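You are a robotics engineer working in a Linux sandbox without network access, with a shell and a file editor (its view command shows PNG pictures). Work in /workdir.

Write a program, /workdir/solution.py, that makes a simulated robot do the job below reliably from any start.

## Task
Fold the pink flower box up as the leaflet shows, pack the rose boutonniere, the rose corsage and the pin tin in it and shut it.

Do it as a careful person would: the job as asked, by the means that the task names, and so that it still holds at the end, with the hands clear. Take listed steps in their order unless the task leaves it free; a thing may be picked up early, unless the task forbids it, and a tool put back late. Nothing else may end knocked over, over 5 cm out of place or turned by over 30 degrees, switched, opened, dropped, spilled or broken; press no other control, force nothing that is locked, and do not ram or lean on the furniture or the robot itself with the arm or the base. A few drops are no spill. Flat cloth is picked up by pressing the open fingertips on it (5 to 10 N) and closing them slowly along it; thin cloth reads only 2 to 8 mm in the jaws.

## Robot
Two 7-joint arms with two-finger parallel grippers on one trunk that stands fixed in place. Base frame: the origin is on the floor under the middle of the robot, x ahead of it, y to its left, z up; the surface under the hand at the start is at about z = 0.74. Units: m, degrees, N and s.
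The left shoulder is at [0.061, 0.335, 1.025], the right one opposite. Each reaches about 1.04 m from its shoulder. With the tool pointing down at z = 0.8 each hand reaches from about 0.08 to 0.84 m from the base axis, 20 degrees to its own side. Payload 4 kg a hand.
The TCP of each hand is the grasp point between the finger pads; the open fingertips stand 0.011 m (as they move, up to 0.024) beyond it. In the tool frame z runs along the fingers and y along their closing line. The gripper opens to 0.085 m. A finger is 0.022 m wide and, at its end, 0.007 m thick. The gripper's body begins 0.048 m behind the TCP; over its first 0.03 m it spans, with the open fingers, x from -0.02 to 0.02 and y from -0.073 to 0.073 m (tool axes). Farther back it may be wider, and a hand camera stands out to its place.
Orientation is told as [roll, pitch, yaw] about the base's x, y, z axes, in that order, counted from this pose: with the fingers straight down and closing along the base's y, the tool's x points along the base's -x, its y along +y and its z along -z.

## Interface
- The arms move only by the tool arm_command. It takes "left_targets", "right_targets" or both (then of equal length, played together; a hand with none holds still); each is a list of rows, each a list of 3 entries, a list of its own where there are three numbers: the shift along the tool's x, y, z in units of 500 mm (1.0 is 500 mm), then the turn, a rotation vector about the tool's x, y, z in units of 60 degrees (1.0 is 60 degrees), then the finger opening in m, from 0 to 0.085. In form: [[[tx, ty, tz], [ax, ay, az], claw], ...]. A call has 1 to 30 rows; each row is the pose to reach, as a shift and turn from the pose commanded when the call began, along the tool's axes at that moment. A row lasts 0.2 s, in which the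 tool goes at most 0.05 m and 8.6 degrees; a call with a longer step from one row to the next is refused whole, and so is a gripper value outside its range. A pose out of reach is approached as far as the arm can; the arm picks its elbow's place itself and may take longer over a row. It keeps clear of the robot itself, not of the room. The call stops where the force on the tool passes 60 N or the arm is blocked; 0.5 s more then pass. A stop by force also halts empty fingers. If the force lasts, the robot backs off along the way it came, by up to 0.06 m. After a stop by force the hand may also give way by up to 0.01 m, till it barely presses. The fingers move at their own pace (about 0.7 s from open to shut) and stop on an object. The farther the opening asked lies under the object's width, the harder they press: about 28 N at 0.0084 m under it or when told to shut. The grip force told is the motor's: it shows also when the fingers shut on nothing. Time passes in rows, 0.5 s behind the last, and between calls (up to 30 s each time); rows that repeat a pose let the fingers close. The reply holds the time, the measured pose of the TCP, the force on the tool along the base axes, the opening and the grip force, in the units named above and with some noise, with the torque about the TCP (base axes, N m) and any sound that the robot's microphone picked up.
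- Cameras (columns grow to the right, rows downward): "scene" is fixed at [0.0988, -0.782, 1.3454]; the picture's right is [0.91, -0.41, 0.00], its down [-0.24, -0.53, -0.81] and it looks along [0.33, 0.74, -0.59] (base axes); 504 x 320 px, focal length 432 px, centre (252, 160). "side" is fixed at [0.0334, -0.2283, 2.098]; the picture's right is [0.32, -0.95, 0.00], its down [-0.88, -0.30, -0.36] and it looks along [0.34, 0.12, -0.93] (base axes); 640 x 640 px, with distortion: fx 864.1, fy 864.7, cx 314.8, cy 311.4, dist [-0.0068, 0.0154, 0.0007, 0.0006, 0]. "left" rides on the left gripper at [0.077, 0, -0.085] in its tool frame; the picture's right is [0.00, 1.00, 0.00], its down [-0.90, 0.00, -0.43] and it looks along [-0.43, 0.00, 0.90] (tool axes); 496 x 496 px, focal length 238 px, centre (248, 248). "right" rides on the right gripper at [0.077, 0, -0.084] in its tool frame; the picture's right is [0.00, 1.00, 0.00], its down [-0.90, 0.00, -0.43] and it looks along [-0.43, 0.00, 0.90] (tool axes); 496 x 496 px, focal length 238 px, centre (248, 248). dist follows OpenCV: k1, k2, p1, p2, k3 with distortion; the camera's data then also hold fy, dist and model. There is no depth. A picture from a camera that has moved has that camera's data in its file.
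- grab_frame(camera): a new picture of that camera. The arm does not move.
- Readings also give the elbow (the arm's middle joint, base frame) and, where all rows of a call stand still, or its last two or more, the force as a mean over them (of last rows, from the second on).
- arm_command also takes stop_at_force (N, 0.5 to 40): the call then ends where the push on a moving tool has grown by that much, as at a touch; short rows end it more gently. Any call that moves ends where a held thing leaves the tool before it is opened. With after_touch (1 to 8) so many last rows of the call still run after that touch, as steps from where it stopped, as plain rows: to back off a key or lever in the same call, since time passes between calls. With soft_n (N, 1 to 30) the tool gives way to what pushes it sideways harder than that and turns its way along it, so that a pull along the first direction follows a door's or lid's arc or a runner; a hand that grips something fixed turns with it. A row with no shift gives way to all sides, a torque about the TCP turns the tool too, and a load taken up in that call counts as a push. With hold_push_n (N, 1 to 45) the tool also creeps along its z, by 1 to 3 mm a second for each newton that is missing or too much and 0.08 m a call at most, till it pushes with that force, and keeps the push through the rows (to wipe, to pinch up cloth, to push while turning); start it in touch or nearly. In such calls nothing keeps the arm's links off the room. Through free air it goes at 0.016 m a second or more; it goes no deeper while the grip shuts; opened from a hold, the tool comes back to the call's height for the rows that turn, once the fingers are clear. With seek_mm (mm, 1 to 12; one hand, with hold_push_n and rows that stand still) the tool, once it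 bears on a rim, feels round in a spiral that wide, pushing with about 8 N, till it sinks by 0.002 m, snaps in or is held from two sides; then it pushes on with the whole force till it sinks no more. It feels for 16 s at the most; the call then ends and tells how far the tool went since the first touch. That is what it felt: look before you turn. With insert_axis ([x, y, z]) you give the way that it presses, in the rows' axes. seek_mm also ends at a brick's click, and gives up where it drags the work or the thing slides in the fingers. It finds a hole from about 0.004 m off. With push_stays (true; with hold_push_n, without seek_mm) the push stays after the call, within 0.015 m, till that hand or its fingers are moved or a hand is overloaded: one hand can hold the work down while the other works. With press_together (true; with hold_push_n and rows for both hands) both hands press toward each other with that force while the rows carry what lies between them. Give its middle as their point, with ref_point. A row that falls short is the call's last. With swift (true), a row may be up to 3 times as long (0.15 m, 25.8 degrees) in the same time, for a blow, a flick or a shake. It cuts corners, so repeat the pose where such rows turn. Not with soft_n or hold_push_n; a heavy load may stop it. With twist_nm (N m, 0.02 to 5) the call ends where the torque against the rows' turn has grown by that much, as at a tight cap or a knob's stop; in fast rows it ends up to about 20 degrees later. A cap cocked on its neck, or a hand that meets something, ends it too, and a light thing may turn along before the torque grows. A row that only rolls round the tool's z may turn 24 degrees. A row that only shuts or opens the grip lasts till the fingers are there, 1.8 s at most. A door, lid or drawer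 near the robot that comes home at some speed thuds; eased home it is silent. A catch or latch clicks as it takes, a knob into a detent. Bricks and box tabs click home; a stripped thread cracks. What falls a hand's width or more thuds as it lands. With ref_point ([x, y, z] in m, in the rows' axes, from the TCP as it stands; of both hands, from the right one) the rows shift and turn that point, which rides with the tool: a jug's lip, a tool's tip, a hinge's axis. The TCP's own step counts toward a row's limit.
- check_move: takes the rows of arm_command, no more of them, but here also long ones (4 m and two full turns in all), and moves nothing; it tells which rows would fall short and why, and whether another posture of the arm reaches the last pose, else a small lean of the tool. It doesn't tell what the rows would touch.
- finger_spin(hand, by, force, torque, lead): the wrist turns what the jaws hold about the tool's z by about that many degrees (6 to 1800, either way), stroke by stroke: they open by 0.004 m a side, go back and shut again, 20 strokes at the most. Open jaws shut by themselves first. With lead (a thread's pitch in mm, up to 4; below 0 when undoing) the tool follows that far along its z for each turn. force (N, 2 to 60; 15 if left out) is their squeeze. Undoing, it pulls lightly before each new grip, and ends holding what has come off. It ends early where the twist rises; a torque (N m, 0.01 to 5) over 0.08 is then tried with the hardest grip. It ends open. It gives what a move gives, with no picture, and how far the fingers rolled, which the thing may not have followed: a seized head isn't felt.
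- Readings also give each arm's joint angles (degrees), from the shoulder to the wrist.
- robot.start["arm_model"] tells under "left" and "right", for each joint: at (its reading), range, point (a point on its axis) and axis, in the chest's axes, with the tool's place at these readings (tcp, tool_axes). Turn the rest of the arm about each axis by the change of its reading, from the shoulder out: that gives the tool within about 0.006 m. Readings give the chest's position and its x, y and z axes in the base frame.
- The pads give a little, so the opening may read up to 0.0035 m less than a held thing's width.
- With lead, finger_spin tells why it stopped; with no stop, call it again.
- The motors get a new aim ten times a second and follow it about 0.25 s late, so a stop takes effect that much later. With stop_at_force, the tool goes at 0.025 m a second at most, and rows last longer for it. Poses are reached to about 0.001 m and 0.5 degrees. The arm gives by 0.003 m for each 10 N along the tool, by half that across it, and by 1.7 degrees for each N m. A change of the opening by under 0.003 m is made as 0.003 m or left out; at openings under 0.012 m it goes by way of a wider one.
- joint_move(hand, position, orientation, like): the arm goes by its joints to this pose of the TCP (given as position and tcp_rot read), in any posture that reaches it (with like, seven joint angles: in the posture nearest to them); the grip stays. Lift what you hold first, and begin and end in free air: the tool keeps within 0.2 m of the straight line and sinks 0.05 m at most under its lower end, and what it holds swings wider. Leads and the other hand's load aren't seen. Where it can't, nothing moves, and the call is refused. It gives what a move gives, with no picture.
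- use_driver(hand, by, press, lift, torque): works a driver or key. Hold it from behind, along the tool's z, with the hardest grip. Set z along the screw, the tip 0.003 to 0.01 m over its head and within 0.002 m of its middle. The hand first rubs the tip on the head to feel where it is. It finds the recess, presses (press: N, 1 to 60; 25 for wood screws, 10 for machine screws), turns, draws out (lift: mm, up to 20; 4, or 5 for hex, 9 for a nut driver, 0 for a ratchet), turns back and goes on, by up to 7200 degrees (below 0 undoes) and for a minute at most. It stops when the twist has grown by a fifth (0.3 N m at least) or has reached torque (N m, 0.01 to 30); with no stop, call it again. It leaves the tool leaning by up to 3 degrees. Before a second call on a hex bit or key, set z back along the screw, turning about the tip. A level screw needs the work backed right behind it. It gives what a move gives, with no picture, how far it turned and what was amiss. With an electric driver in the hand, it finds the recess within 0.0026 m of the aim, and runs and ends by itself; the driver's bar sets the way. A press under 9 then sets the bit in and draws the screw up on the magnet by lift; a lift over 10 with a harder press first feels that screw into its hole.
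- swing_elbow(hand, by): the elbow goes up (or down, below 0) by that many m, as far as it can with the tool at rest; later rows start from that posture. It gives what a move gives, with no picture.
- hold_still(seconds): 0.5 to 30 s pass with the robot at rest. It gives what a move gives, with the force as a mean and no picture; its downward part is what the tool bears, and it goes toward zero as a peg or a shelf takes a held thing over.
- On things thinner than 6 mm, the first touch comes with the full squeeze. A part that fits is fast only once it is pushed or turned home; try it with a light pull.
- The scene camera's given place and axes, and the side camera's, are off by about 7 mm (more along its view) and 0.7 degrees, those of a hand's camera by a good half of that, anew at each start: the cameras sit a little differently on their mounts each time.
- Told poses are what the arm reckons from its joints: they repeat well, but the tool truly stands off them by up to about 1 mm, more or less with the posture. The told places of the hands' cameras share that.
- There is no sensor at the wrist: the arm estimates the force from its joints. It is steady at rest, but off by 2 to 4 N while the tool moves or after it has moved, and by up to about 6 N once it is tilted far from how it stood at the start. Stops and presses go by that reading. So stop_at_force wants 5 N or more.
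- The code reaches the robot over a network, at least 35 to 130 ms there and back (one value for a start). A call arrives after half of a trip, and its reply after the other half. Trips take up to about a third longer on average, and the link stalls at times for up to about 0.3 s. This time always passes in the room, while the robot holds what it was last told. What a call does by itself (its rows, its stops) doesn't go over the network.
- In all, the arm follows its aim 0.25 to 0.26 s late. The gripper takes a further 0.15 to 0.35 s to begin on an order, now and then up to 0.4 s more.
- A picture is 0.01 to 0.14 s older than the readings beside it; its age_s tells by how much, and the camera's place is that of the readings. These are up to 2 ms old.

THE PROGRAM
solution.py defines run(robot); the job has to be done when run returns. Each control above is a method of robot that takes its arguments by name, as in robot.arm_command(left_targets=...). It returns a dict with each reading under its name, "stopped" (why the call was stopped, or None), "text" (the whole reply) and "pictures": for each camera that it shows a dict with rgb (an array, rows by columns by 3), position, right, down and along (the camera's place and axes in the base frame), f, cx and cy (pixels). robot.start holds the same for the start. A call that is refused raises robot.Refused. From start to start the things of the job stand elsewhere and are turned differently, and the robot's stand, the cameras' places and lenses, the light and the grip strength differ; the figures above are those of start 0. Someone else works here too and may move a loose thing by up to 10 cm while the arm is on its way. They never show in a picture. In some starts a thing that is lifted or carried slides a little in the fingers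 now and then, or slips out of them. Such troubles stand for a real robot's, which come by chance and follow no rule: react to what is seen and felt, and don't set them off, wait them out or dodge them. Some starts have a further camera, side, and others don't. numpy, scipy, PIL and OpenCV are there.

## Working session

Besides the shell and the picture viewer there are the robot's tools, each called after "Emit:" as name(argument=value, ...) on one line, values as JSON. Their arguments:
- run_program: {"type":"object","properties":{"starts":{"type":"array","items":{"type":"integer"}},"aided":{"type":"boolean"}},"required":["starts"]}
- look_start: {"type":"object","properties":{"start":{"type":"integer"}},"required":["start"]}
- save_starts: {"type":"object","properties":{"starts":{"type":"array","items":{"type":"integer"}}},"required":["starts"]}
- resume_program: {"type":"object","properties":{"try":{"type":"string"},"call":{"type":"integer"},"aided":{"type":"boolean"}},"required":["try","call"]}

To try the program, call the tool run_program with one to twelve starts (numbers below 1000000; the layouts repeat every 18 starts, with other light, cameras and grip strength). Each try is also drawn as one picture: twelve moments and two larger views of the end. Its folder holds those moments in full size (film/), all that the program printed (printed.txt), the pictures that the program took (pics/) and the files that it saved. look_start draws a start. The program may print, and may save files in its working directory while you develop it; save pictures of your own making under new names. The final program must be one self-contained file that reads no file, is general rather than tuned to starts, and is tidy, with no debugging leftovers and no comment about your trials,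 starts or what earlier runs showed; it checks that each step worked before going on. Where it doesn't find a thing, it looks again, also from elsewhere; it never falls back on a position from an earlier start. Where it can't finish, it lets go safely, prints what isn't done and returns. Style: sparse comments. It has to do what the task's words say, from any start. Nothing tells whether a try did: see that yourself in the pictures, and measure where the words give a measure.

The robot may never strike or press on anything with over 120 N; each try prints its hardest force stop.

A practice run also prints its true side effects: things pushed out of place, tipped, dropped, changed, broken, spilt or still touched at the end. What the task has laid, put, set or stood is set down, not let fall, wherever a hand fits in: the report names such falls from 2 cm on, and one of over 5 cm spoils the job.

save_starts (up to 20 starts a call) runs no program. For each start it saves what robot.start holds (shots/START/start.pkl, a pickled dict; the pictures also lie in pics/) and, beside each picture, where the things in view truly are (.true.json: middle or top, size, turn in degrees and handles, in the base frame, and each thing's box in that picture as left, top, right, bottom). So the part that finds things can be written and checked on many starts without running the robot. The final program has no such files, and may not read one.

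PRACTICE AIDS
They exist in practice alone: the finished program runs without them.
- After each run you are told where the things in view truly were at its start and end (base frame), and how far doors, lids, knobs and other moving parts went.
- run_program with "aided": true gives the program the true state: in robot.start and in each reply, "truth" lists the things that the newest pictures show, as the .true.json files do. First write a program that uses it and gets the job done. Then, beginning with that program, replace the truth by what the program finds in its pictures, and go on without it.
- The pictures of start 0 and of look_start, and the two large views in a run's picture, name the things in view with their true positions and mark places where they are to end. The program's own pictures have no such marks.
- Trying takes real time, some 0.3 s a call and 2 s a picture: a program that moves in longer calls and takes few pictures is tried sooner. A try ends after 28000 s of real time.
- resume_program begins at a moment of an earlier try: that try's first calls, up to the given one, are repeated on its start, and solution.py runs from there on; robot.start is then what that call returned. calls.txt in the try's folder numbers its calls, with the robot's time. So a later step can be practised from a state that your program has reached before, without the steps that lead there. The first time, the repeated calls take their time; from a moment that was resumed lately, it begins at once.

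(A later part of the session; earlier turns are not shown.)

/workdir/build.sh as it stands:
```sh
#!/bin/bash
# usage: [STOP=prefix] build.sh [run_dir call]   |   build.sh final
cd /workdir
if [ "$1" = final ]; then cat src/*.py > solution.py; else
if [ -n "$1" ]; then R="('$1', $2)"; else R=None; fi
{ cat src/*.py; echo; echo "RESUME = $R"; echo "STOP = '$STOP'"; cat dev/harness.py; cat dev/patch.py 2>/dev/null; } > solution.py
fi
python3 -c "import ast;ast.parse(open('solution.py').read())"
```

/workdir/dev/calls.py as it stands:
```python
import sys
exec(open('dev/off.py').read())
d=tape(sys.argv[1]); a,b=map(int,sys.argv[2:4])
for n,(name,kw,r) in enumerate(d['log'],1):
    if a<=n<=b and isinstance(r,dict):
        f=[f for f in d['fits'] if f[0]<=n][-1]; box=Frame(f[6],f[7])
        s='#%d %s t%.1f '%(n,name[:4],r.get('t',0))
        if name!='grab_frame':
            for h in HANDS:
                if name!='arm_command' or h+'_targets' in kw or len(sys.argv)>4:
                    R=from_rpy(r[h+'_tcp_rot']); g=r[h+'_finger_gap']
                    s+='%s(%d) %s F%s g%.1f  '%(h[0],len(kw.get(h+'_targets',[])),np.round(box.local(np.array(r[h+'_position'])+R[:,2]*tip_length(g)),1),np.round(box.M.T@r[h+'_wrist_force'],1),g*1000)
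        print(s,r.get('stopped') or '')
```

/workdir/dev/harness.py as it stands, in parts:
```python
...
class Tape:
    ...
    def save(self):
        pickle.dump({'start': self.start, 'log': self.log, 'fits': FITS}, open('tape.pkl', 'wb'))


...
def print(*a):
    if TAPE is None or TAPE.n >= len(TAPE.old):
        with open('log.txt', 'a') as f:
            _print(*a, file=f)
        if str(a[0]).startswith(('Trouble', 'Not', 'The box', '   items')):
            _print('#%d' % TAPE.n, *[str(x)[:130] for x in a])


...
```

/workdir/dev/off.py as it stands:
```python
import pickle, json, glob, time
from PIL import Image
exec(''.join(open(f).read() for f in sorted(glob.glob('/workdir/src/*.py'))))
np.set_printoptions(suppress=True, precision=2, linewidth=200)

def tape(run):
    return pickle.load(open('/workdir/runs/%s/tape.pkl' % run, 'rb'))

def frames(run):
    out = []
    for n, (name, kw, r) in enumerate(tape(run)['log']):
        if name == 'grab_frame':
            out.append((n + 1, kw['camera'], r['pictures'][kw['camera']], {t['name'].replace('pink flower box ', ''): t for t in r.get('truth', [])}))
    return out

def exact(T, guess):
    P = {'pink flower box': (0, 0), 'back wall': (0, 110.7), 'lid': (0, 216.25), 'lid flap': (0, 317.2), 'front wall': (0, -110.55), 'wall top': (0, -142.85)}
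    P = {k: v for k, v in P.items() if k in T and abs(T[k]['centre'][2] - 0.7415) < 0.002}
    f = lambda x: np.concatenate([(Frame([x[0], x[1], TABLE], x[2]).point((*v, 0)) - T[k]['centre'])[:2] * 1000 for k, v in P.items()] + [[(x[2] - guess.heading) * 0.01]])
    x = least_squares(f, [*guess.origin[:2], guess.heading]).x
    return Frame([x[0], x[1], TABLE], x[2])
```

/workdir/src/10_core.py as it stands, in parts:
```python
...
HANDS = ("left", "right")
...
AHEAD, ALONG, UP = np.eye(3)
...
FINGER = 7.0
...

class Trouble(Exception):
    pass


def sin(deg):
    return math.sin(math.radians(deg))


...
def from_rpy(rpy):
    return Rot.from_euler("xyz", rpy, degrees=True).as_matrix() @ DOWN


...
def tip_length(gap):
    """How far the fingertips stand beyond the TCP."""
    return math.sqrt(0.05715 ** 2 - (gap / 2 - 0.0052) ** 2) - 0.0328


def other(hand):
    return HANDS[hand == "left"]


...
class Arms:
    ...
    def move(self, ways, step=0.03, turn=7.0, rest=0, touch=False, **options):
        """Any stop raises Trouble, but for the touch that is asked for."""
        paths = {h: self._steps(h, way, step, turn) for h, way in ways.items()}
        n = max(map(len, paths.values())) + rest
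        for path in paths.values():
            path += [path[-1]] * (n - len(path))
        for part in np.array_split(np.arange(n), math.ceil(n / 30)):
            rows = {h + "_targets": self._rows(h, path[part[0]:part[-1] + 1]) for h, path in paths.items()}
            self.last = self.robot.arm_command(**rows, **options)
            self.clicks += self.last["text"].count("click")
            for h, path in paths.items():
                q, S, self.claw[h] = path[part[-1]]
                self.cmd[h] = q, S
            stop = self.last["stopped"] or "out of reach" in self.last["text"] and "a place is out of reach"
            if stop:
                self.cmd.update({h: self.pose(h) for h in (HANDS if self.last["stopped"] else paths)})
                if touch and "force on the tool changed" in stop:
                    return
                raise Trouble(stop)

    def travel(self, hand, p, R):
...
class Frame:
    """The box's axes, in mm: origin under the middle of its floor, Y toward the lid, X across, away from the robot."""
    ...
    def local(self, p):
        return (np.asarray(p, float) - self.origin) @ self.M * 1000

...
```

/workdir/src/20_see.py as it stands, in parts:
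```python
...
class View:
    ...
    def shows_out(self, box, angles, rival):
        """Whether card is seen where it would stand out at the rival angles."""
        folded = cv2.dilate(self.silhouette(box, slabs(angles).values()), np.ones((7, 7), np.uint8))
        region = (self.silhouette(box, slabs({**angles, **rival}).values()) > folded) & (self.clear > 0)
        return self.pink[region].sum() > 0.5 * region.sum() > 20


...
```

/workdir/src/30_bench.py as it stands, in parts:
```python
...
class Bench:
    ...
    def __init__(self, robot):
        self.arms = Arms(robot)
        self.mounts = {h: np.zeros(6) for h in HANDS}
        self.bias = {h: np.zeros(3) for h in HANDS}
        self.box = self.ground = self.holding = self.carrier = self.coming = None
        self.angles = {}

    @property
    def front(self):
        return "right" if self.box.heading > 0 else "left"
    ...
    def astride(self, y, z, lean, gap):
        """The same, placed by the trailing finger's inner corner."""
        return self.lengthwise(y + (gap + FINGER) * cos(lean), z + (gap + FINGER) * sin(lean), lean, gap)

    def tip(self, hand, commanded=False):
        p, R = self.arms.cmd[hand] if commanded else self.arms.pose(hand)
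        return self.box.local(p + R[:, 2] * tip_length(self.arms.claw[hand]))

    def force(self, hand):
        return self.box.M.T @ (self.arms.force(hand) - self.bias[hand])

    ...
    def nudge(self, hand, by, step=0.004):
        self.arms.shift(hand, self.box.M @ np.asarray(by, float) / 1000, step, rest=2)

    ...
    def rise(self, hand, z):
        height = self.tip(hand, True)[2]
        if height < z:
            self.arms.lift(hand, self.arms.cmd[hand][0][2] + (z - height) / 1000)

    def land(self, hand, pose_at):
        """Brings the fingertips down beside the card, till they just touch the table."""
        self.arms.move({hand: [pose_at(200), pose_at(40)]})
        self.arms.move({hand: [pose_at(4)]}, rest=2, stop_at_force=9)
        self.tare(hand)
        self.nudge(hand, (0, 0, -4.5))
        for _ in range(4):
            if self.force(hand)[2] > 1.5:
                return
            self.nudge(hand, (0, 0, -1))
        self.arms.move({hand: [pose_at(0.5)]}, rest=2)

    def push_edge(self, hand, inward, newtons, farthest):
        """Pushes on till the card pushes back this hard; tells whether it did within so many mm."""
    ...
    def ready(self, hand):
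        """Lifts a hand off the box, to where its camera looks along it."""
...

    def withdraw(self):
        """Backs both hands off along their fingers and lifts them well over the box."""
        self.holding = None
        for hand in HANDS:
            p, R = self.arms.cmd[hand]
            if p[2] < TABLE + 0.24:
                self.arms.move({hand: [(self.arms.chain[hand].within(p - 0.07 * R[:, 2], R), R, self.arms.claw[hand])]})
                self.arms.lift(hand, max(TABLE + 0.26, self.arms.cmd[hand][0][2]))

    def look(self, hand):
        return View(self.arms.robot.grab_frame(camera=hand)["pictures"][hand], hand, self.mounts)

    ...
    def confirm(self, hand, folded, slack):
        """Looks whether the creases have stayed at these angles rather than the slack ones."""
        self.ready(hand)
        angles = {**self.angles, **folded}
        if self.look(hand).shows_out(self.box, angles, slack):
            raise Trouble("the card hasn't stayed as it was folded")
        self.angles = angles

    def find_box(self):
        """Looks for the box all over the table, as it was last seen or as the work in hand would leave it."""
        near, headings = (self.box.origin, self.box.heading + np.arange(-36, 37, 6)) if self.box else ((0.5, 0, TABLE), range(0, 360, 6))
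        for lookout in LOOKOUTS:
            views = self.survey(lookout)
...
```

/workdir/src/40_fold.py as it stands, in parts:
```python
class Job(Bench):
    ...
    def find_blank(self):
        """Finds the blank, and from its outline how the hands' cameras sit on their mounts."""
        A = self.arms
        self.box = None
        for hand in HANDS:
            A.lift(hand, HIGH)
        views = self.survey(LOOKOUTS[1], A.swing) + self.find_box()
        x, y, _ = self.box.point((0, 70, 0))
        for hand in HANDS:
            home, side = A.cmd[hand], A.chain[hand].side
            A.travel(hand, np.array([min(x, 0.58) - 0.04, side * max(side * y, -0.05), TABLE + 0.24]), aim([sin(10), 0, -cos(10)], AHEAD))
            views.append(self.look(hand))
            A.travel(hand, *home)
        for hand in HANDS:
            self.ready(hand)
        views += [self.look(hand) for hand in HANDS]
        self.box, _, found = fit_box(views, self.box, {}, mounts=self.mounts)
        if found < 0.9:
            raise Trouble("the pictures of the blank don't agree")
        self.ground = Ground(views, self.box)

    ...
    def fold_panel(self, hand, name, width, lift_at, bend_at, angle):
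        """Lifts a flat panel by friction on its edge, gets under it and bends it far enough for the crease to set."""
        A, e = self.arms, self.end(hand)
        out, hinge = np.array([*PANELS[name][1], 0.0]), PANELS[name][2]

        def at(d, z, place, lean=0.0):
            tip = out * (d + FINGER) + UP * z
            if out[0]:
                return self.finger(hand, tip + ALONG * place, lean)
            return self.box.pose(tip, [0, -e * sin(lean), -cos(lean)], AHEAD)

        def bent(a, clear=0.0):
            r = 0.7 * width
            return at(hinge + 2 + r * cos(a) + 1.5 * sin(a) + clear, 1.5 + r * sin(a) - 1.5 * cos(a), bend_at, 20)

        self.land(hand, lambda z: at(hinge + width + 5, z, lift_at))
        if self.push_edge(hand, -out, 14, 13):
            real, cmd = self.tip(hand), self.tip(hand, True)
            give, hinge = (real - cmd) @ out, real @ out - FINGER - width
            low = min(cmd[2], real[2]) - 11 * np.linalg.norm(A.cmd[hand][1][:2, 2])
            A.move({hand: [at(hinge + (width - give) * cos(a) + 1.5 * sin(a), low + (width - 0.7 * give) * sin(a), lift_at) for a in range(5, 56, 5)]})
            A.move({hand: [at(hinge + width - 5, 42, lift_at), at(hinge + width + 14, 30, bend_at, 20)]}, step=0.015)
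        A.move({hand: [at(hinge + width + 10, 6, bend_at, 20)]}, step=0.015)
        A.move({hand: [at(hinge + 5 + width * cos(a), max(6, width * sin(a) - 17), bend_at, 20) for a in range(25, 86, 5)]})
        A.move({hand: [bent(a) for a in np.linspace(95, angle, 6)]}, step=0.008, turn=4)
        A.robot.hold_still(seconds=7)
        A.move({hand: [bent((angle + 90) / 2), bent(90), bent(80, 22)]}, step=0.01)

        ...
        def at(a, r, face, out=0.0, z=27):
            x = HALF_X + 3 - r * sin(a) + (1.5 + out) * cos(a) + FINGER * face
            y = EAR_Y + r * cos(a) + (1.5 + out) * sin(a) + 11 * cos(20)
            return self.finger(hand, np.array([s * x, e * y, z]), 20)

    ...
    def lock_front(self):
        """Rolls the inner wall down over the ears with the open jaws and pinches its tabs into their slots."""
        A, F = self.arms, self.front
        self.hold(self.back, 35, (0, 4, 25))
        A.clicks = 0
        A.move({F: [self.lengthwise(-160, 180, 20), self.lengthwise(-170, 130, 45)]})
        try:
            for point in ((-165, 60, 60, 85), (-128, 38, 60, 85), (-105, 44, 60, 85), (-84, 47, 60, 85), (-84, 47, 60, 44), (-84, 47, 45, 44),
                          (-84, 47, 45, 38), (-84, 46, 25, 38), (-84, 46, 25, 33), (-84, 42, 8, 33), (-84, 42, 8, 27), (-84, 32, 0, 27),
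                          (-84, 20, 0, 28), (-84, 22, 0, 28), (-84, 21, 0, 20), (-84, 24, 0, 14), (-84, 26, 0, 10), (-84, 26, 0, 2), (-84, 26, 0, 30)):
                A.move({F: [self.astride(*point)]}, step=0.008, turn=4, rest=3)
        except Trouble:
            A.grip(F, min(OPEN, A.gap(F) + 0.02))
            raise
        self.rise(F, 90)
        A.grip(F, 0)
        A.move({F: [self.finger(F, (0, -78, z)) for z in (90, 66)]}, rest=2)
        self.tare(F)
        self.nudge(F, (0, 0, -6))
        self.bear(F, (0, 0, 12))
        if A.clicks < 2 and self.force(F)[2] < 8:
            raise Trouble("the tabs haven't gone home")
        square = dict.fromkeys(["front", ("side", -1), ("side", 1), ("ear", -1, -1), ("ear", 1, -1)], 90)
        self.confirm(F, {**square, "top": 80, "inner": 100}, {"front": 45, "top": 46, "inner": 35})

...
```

```bash
cd /workdir && for s in 9 16; do grep -n "held thing\|heard\|Trouble" runs/034_start$s/log.txt | cut -c1-150; done; python3 dev/calls.py 034_start17 245 272
```

```text
34:  #202 stopped in row 4 (right hand): the held thing left the tool; the commanded pose is now the measured one
35:Trouble in locking the front wall: stopped in row 4 (right hand): the held thing left the tool; the commanded pose is now the measured one
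39:  #234 stopped in row 4 (right hand): the held thing left the tool; the commanded pose is now the measured one
40:Trouble in locking the front wall: stopped in row 4 (right hand): the held thing left the tool; the commanded pose is now the measured one
44:  #273 stopped in row 4 (right hand): the held thing left the tool; the commanded pose is now the measured one
45:Trouble in locking the front wall: stopped in row 4 (right hand): the held thing left the tool; the commanded pose is now the measured one
46:  #279 heard: thud
50:Trouble in locking the front wall: the box isn't seen where it should be
30:  #194 stopped in row 3 (left hand): the held thing left the tool; the commanded pose is now the measured one
31:Trouble in locking the front wall: stopped in row 3 (left hand): the held thing left the tool; the commanded pose is now the measured one
35:  #227 stopped in row 4 (left hand): the held thing left the tool; the commanded pose is now the measured one
36:Trouble in locking the front wall: stopped in row 4 (left hand): the held thing left the tool; the commanded pose is now the measured one
40:  #262 stopped in row 3 (left hand): the held thing left the tool; the commanded pose is now the measured one
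41:Trouble in locking the front wall: stopped in row 3 (left hand): the held thing left the tool; the commanded pose is now the measured one
45:  #296 stopped in row 3 (left hand): the held thing left the tool; the commanded pose is now the measured one
46:Trouble in locking the front wall: stopped in row 3 (left hand): the held thing left the tool; the commanded pose is now the measured one
#245 arm_ t479.9 l(17) [  -0.7 -174.8  123. ] F[-1.7 -1.4  1.5] g0.0   
#246 arm_ t482.7 l(11) [  -0.4 -143.4   94.8] F[-1.4 -0.6 -0.7] g84.9   
#247 arm_ t485.1 l(9) [  -0.9 -106.5   72.5] F[ 1.8 -1.9 -1.4] g85.2   
#248 arm_ t486.9 l(6) [ -0.8 -84.   77.8] F[ 2.4 -1.8 -1.9] g85.2   
#249 arm_ t488.7 l(6) [ -0.1 -63.9  81.6] F[ 0.  -4.1  0.7] g85.2   
#250 arm_ t490.5 l(6) [ -1.1 -73.9  63. ] F[ 0.1 -1.9  0.1] g44.7   
#251 arm_ t492.5 l(7) [ -0.4 -69.2  60.6] F[ 0.6 -3.7 -0.2] g44.7   
#252 arm_ t493.9 l(4) [ -0.2 -70.9  58.1] F[-2.2 -2.2  1.4] g38.7   
#253 arm_ t496.1 l(8) [ -0.1 -67.   55. ] F[-1.6 -5.1  5.9] g39.3   
#254 arm_ t497.5 l(4) [ -0.  -67.1  54.7] F[-1.  -1.7  6.7] g34.5   
#255 arm_ t499.7 l(8) [  0.3 -66.6  45.8] F[-0.1 -1.9  8.7] g35.1   
#256 arm_ t501.1 l(4) [  0.3 -69.9  44.3] F[ 0.1 -0.7  5.9] g27.6   
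#257 arm_ t502.7 l(5) [ -0.2 -70.2  31.5] F[-0.2 -3.2  6.9] g27.9   
#258 arm_ t504.3 l(5) [  0.6 -70.   18.9] F[-0.2 -3.6  4.9] g27.9   
#259 arm_ t505.7 l(4) [  0.6 -70.1  18.9] F[ 2.2 -4.   1.1] g27.9   
#260 arm_ t507.6 l(4) [ -0.7 -73.2  18.8] F[ 0.3  1.2 -0.3] g22.8   
#261 arm_ t509.5 l(4) [ -1.  -75.4  19.4] F[ 0.7  1.  -4.7] g19.5   
#262 arm_ t511.4 l(4) [ -1.4 -77.8  20.7] F[ 1.4  2.3 -6.1] g15.9   
#263 arm_ t513.6 l(4) [ -1.3 -81.7  21.2] F[-0.4  3.2 -3.3] g9.3   
#264 arm_ t515.2 l(5) [ -0.4 -71.   23.1] F[-0.3 -7.1 -1.2] g30.3   
#265 arm_ t516.6 l(3) [ -0.9 -69.   87.1] F[-1.3 -2.  -0.8] g29.7   
#266 arm_ t519.0 l(6) [ -0.2 -69.3  86.6] F[-1.9 -2.8  0. ] g0.0   
#267 arm_ t522.8 l(16) [ -0.4 -78.9  63.3] F[-1.1 -2.2  0.5] g0.0   
#268 arm_ t524.2 l(4) [ -0.1 -77.6  61.5] F[-0.1 -0.5  8.9] g0.0   
#269 arm_ t525.4 l(3) [  0.2 -76.9  61.5] F[-2.3 -2.3 11.9] g0.0   
#270 arm_ t526.6 l(2) [  0.2 -76.2  87.2] F[-0.4 -2.2 -0.7] g0.0   
#271 arm_ t528.7 l(4) [  0.6 -75.6 196.9] F[ 0.1 -2.6 -0.7] g0.0   
#272 arm_ t530.3 l(5) [  -0.3 -128.2  197.2] F[ 2.  -0.1  0.7] g0.0   
```

```bash
cd /workdir && cat dev/show.py; python3 - <<'E'
exec(open('dev/off.py').read())
F=frames('034_start17')
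print([(n,c) for n,c,_,_ in F][-24:])
ims=[p['rgb'] for n,c,p,T in F if n in (419,431,432,436,437,440)]
print(len(ims))
ims=(ims+[ims[0]*0]*6)[:6]
Image.fromarray(np.vstack([np.hstack(ims[:3]),np.hstack(ims[3:6])]).astype(np.uint8)).save('/tmp/a.png')
for n,c,p,T in F:
    if n==419: print({k:v for k,v in T.items() if 'rose' in k or 'tin' in k})
    if n==431: print({k:v for k,v in T.items() if 'rose' in k or 'tin' in k})
E
```

```text
import sys
from PIL import Image
run=sys.argv[1]; ims=[]
for n in sys.argv[2:]:
    crop=None
    if ':' in n:
        n,c=n.split(':'); crop=list(map(int,c.split(',')))
    im=Image.open('runs/%s/%s.png'%(run,n if '/' in n else 'pics/'+n)).convert('RGB')
    if crop: im=im.crop(crop)
    ims.append(im.resize((int(im.width*500/im.height),500),Image.LANCZOS))
W=Image.new('RGB',(sum(i.width for i in ims),500)); x=0
for im in ims: W.paste(im,(x,0)); x+=im.width
W.save('/tmp/a.png')
[(444, 'left'), (445, 'right'), (448, 'left'), (449, 'right'), (452, 'left'), (453, 'right'), (456, 'left'), (457, 'right'), (460, 'left'), (461, 'right'), (464, 'left'), (465, 'right'), (468, 'left'), (469, 'right'), (472, 'left'), (473, 'right'), (476, 'left'), (477, 'right'), (480, 'left'), (481, 'right'), (484, 'left'), (485, 'right'), (488, 'left'), (489, 'right')]
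6
{'rose boutonniere': {'name': 'rose boutonniere', 'centre': [0.724, -0.297, 0.753], 'size': [0.077, 0.053, 0.031], 'yaw': -3.0, 'tilt': 3, 'foot_top_z': [0.736, 0.771]}, 'rose corsage': {'name': 'rose corsage', 'centre': [0.718, 0.47, 0.755], 'size': [0.09, 0.046, 0.029], 'yaw': -47.0, 'tilt': 0, 'foot_top_z': [0.74, 0.769]}, 'pin tin': {'name': 'pin tin', 'centre': [0.8, -0.382, 0.75], 'size': [0.05, 0.05, 0.02], 'yaw': 141.0, 'tilt': 0, 'foot_top_z': [0.74, 0.76]}}
{'rose boutonniere': {'name': 'rose boutonniere', 'centre': [0.536, 0.096, 0.771], 'size': [0.077, 0.053, 0.031], 'yaw': -96.0, 'tilt': 116, 'foot_top_z': [0.73, 0.813]}, 'rose corsage': {'name': 'rose corsage', 'centre': [0.718, 0.47, 0.755], 'size': [0.09, 0.046, 0.029], 'yaw': -47.0, 'tilt': 0, 'foot_top_z': [0.74, 0.769]}, 'pin tin': {'name': 'pin tin', 'centre': [0.8, -0.382, 0.75], 'size': [0.05, 0.05, 0.02], 'yaw': 141.0, 'tilt': 0, 'foot_top_z': [0.74, 0.76]}}
```

View /tmp/a.png

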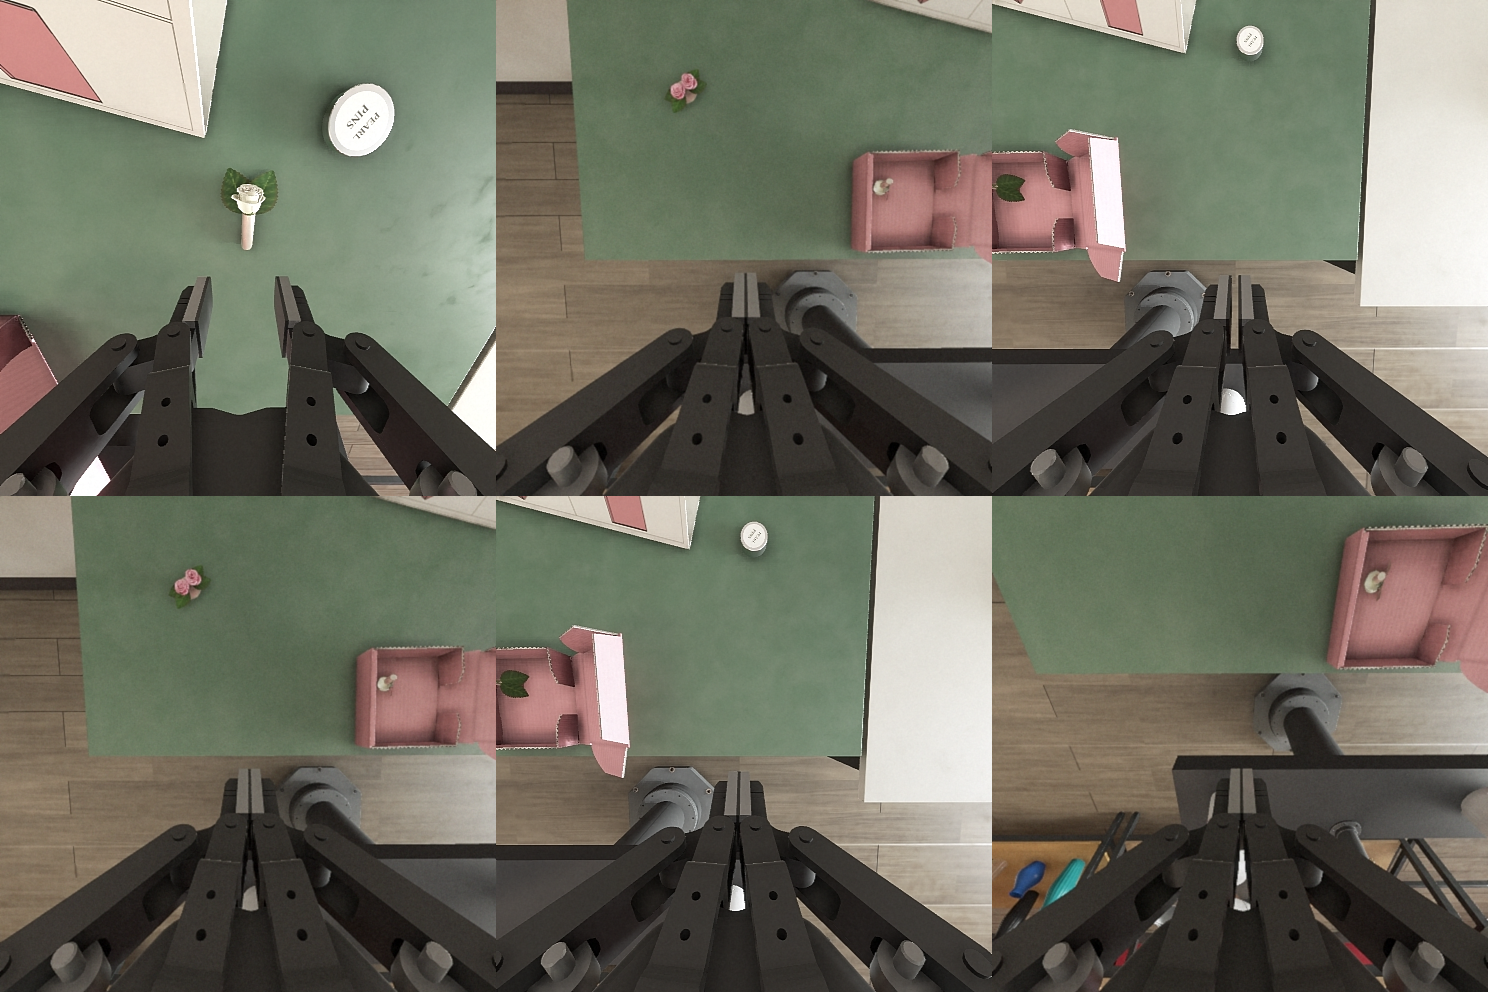

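```bash
cd /workdir && cp -r src old/src_b && python3 - <<'E'
import re
def sub(f,a,b):
    s=open(f).read(); assert s.count(a)==1,(f,a,s.count(a)); open(f,'w').write(s.replace(a,b))
sub('src/10_core.py','''class Trouble(Exception):
    pass
''','''class Trouble(Exception):
    pass


class Slip(Trouble):
    pass
''')
sub('src/10_core.py','''                raise Trouble(stop)
''','''                raise (Slip if "held thing" in stop else Trouble)(stop)
''')
sub('src/30_bench.py','''        """Brings the fingertips down beside the card, till they just touch the table."""''','''        """Brings the fingertips down beside the card, till they just touch the table or, beyond its edge, a little lower."""''')
sub('src/30_bench.py','''            if self.force(hand)[2] > 1.5:
                return
            self.nudge(hand, (0, 0, -1))
        self.arms.move({hand: [pose_at(0.5)]}, rest=2)
''','''            if self.force(hand)[2] > 2:
                break
            self.nudge(hand, (0, 0, -1))
''')
sub('src/30_bench.py','''        self.ready(hand)
        angles = {**self.angles, **folded}
        if self.look(hand).shows_out(self.box, angles, slack):
            raise Trouble("the card hasn't stayed as it was folded")
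''','''        angles = {**self.angles, **folded}
        self.rise(hand, 90)
        self.rise(hand, 200)
        counts = self.look(hand).shows_out(self.box, angles, slack)
        self.ready(hand)
        card, seen = counts + self.look(hand).shows_out(self.box, angles, slack)
        if card >= 0.4 * seen:
            raise Trouble("the card hasn't stayed as it was folded")
''')
sub('src/20_see.py','''        """Whether card is seen where it would stand out at the rival angles."""''','''        """Of the pixels where card would stand out at the rival angles, how many show card, and how many there are."""''')
sub('src/20_see.py','''        return self.pink[region].sum() > 0.5 * region.sum() > 20''','''        return np.array([self.pink[region].sum(), region.sum()])''')
sub('src/40_fold.py','''        self.land(hand, lambda z: at(hinge + width + 5, z, lift_at))
        if self.push_edge(hand, -out, 14, 13):
''','''        self.land(hand, lambda z: at(hinge + width + 5, z, lift_at + e * max(0, z - 40) / 2))
        if self.tip(hand)[2] < -2.5 and self.push_edge(hand, -out, 6, 13) and self.tip(hand) @ out > hinge + width + FINGER + 1.5:
            self.nudge(hand, -UP * (self.tip(hand)[2] + 0.5))  # that was the table's edge
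        if self.push_edge(hand, -out, 14, 13):
''')
sub('src/40_fold.py','''                A.move({F: [self.astride(*point)]}, step=0.008, turn=4, rest=3)
''','''                self.work(F, self.astride(*point))
''')
sub('src/30_bench.py','''    def withdraw(self):''','''    def work(self, hand, pose):
        """Goes on to a pose though the card leaves the fingers, which ends a call and slackens the hand that holds."""
        pressing = self.arms.cmd[other(hand)]
        for _ in range(3):
            try:
                return self.arms.move({hand: [pose]}, step=0.008, turn=4, rest=3)
            except Slip:
                self.arms.move({other(hand): [(*pressing, 0)]}, rest=1)

    def withdraw(self):''')
sub('src/30_bench.py','''        self.angles = {}

''','''        self.angles = {}
        self.headward = True

''')
E
python3 - <<'E'
import glob
exec(open('/workdir/dev/off.py').read())
# contact position at 14 N in the first side fold
for run in ('034_start0','034_start9','034_start16','034_start17'):
    d=tape(run); out=[]
    for n,(name,kw,r) in enumerate(d['log'],1):
        if name=='arm_command' and 45<n<100:
            f=[f for f in d['fits'] if f[0]<=n][-1]; box=Frame(f[6],f[7])
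            for h in HANDS:
                if h+'_targets' in kw:
                    R=from_rpy(r[h+'_tcp_rot']); p=box.local(np.array(r[h+'_position'])+R[:,2]*tip_length(r[h+'_finger_gap'])); F=box.M.T@r[h+'_wrist_force']
                    if abs(p[0])>140 and p[2]<3: out.append('%.1f,%.1f:%.0f,%.0f'%(p[0],p[2],F[0],F[2]))
    print(run,*out)
E
./build.sh; sed -n 1,60p dev/mock.py | head -5
```

```text
034_start0 -157.1,-0.4:0,2 -151.0,-0.3:-3,2 -149.6,-0.4:-10,2 -149.3,-0.4:-13,5 156.5,0.1:1,0 157.1,-0.4:2,3 150.4,-0.4:5,1 149.6,0.3:10,-1 148.9,1.2:13,-1
034_start9 -157.5,-0.4:1,2 -157.3,-0.5:-1,4 -150.9,-0.3:-2,3 -149.0,-0.3:-13,4 -159.1,2.7:-0,0 156.6,-0.1:0,1 156.9,-0.4:0,2 151.0,-0.3:2,2 149.9,0.8:10,0 149.8,1.4:12,1 149.6,1.5:13,1
034_start16 -156.9,0.2:-0,0 -156.9,-0.7:-1,0 -157.1,-0.9:-1,2 -152.0,-0.1:-4,7 -149.9,-0.3:-10,8 -149.5,-0.3:-14,9 -149.6,-0.3:-14,9 156.8,-0.2:-1,1 156.7,-0.3:-1,4 150.7,-0.4:2,4 149.7,0.4:11,1 149.4,0.7:13,1
034_start17 -156.8,-0.2:0,2 -157.2,-1.1:-2,2 -157.0,-2.0:1,1 -157.4,-3.1:-0,1 -157.8,-3.7:-2,-1 -157.1,0.4:-2,-2 -150.4,-0.0:-2,1 -149.1,0.3:-12,3 -148.9,0.3:-14,3 156.4,-0.2:1,3 156.3,-0.2:-0,6 150.5,-0.3:3,3 149.4,0.1:12,-1 149.4,0.1:13,-0
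import sys
exec(open('dev/off.py').read())
class Mock:
    class Refused(Exception): pass
    def __init__(s,start):
```

```bash
cd /workdir && python3 - <<'E'
def sub(f,a,b):
    s=open(f).read(); assert s.count(a)==1,(f,a,s.count(a)); open(f,'w').write(s.replace(a,b))
sub('src/40_fold.py','hinge + width + FINGER + 1.5:','hinge + width + FINGER:')
sub('src/30_bench.py','''            if self.force(hand)[2] > 2:
''','''            if self.force(hand)[2] > (2 if self.tip(hand)[2] < 0 else 5):
''')
E
./build.sh; timeout 500 python3 dev/mock.py 2>&1 | tail -20 | cut -c1-200
```

```text
Traceback (most recent call last):
  File "/workdir/dev/mock.py", line 59, in <module>
    m.step=name; step()
                 ~~~~^^
  File "<string>", line 869, in fold_side
  File "<string>", line 734, in confirm
TypeError: cannot unpack non-iterable int object
```

```bash
cd /workdir && grep -n "shows_out" dev/mock.py; sed -i 's/shows_out *= *lambda \(.*\): *False/shows_out=lambda \1: np.array([0,100])/' dev/mock.py; timeout 550 python3 dev/mock.py 2>&1 | tail -20 | cut -c1-200
```

```text
47:    View.shows_out=lambda *a:False
0 [ 0.45 -0.06] 90 316 77 659 []
1 [ 0.47 -0.06] 90 316 77 664 []
2 [0.47 0.06] -90 317 77 668 []
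3 [ 0.47 -0.06] 90 316 77 661 []
4 [ 0.45 -0.06] 90 316 77 658 []
5 [0.45 0.06] -90 316 77 666 []
6 [ 0.45 -0.06] 90 316 77 662 []
7 [ 0.45 -0.06] 90 317 77 663 []
8 [ 0.45 -0.06] 90 316 77 659 []
9 [ 0.45 -0.06] 90 317 77 663 []
10 [ 0.46 -0.06] 90 317 77 666 []
11 [ 0.47 -0.06] 90 316 77 659 []
12 [0.45 0.06] -90 316 77 669 []
13 [ 0.44 -0.07] 98 303 73 638 []
14 [ 0.47 -0.06] 90 317 77 667 []
15 [ 0.47 -0.06] 90 316 77 662 []
16 [0.47 0.06] -90 317 77 670 []
17 [0.47 0.06] -90 316 77 670 []
```

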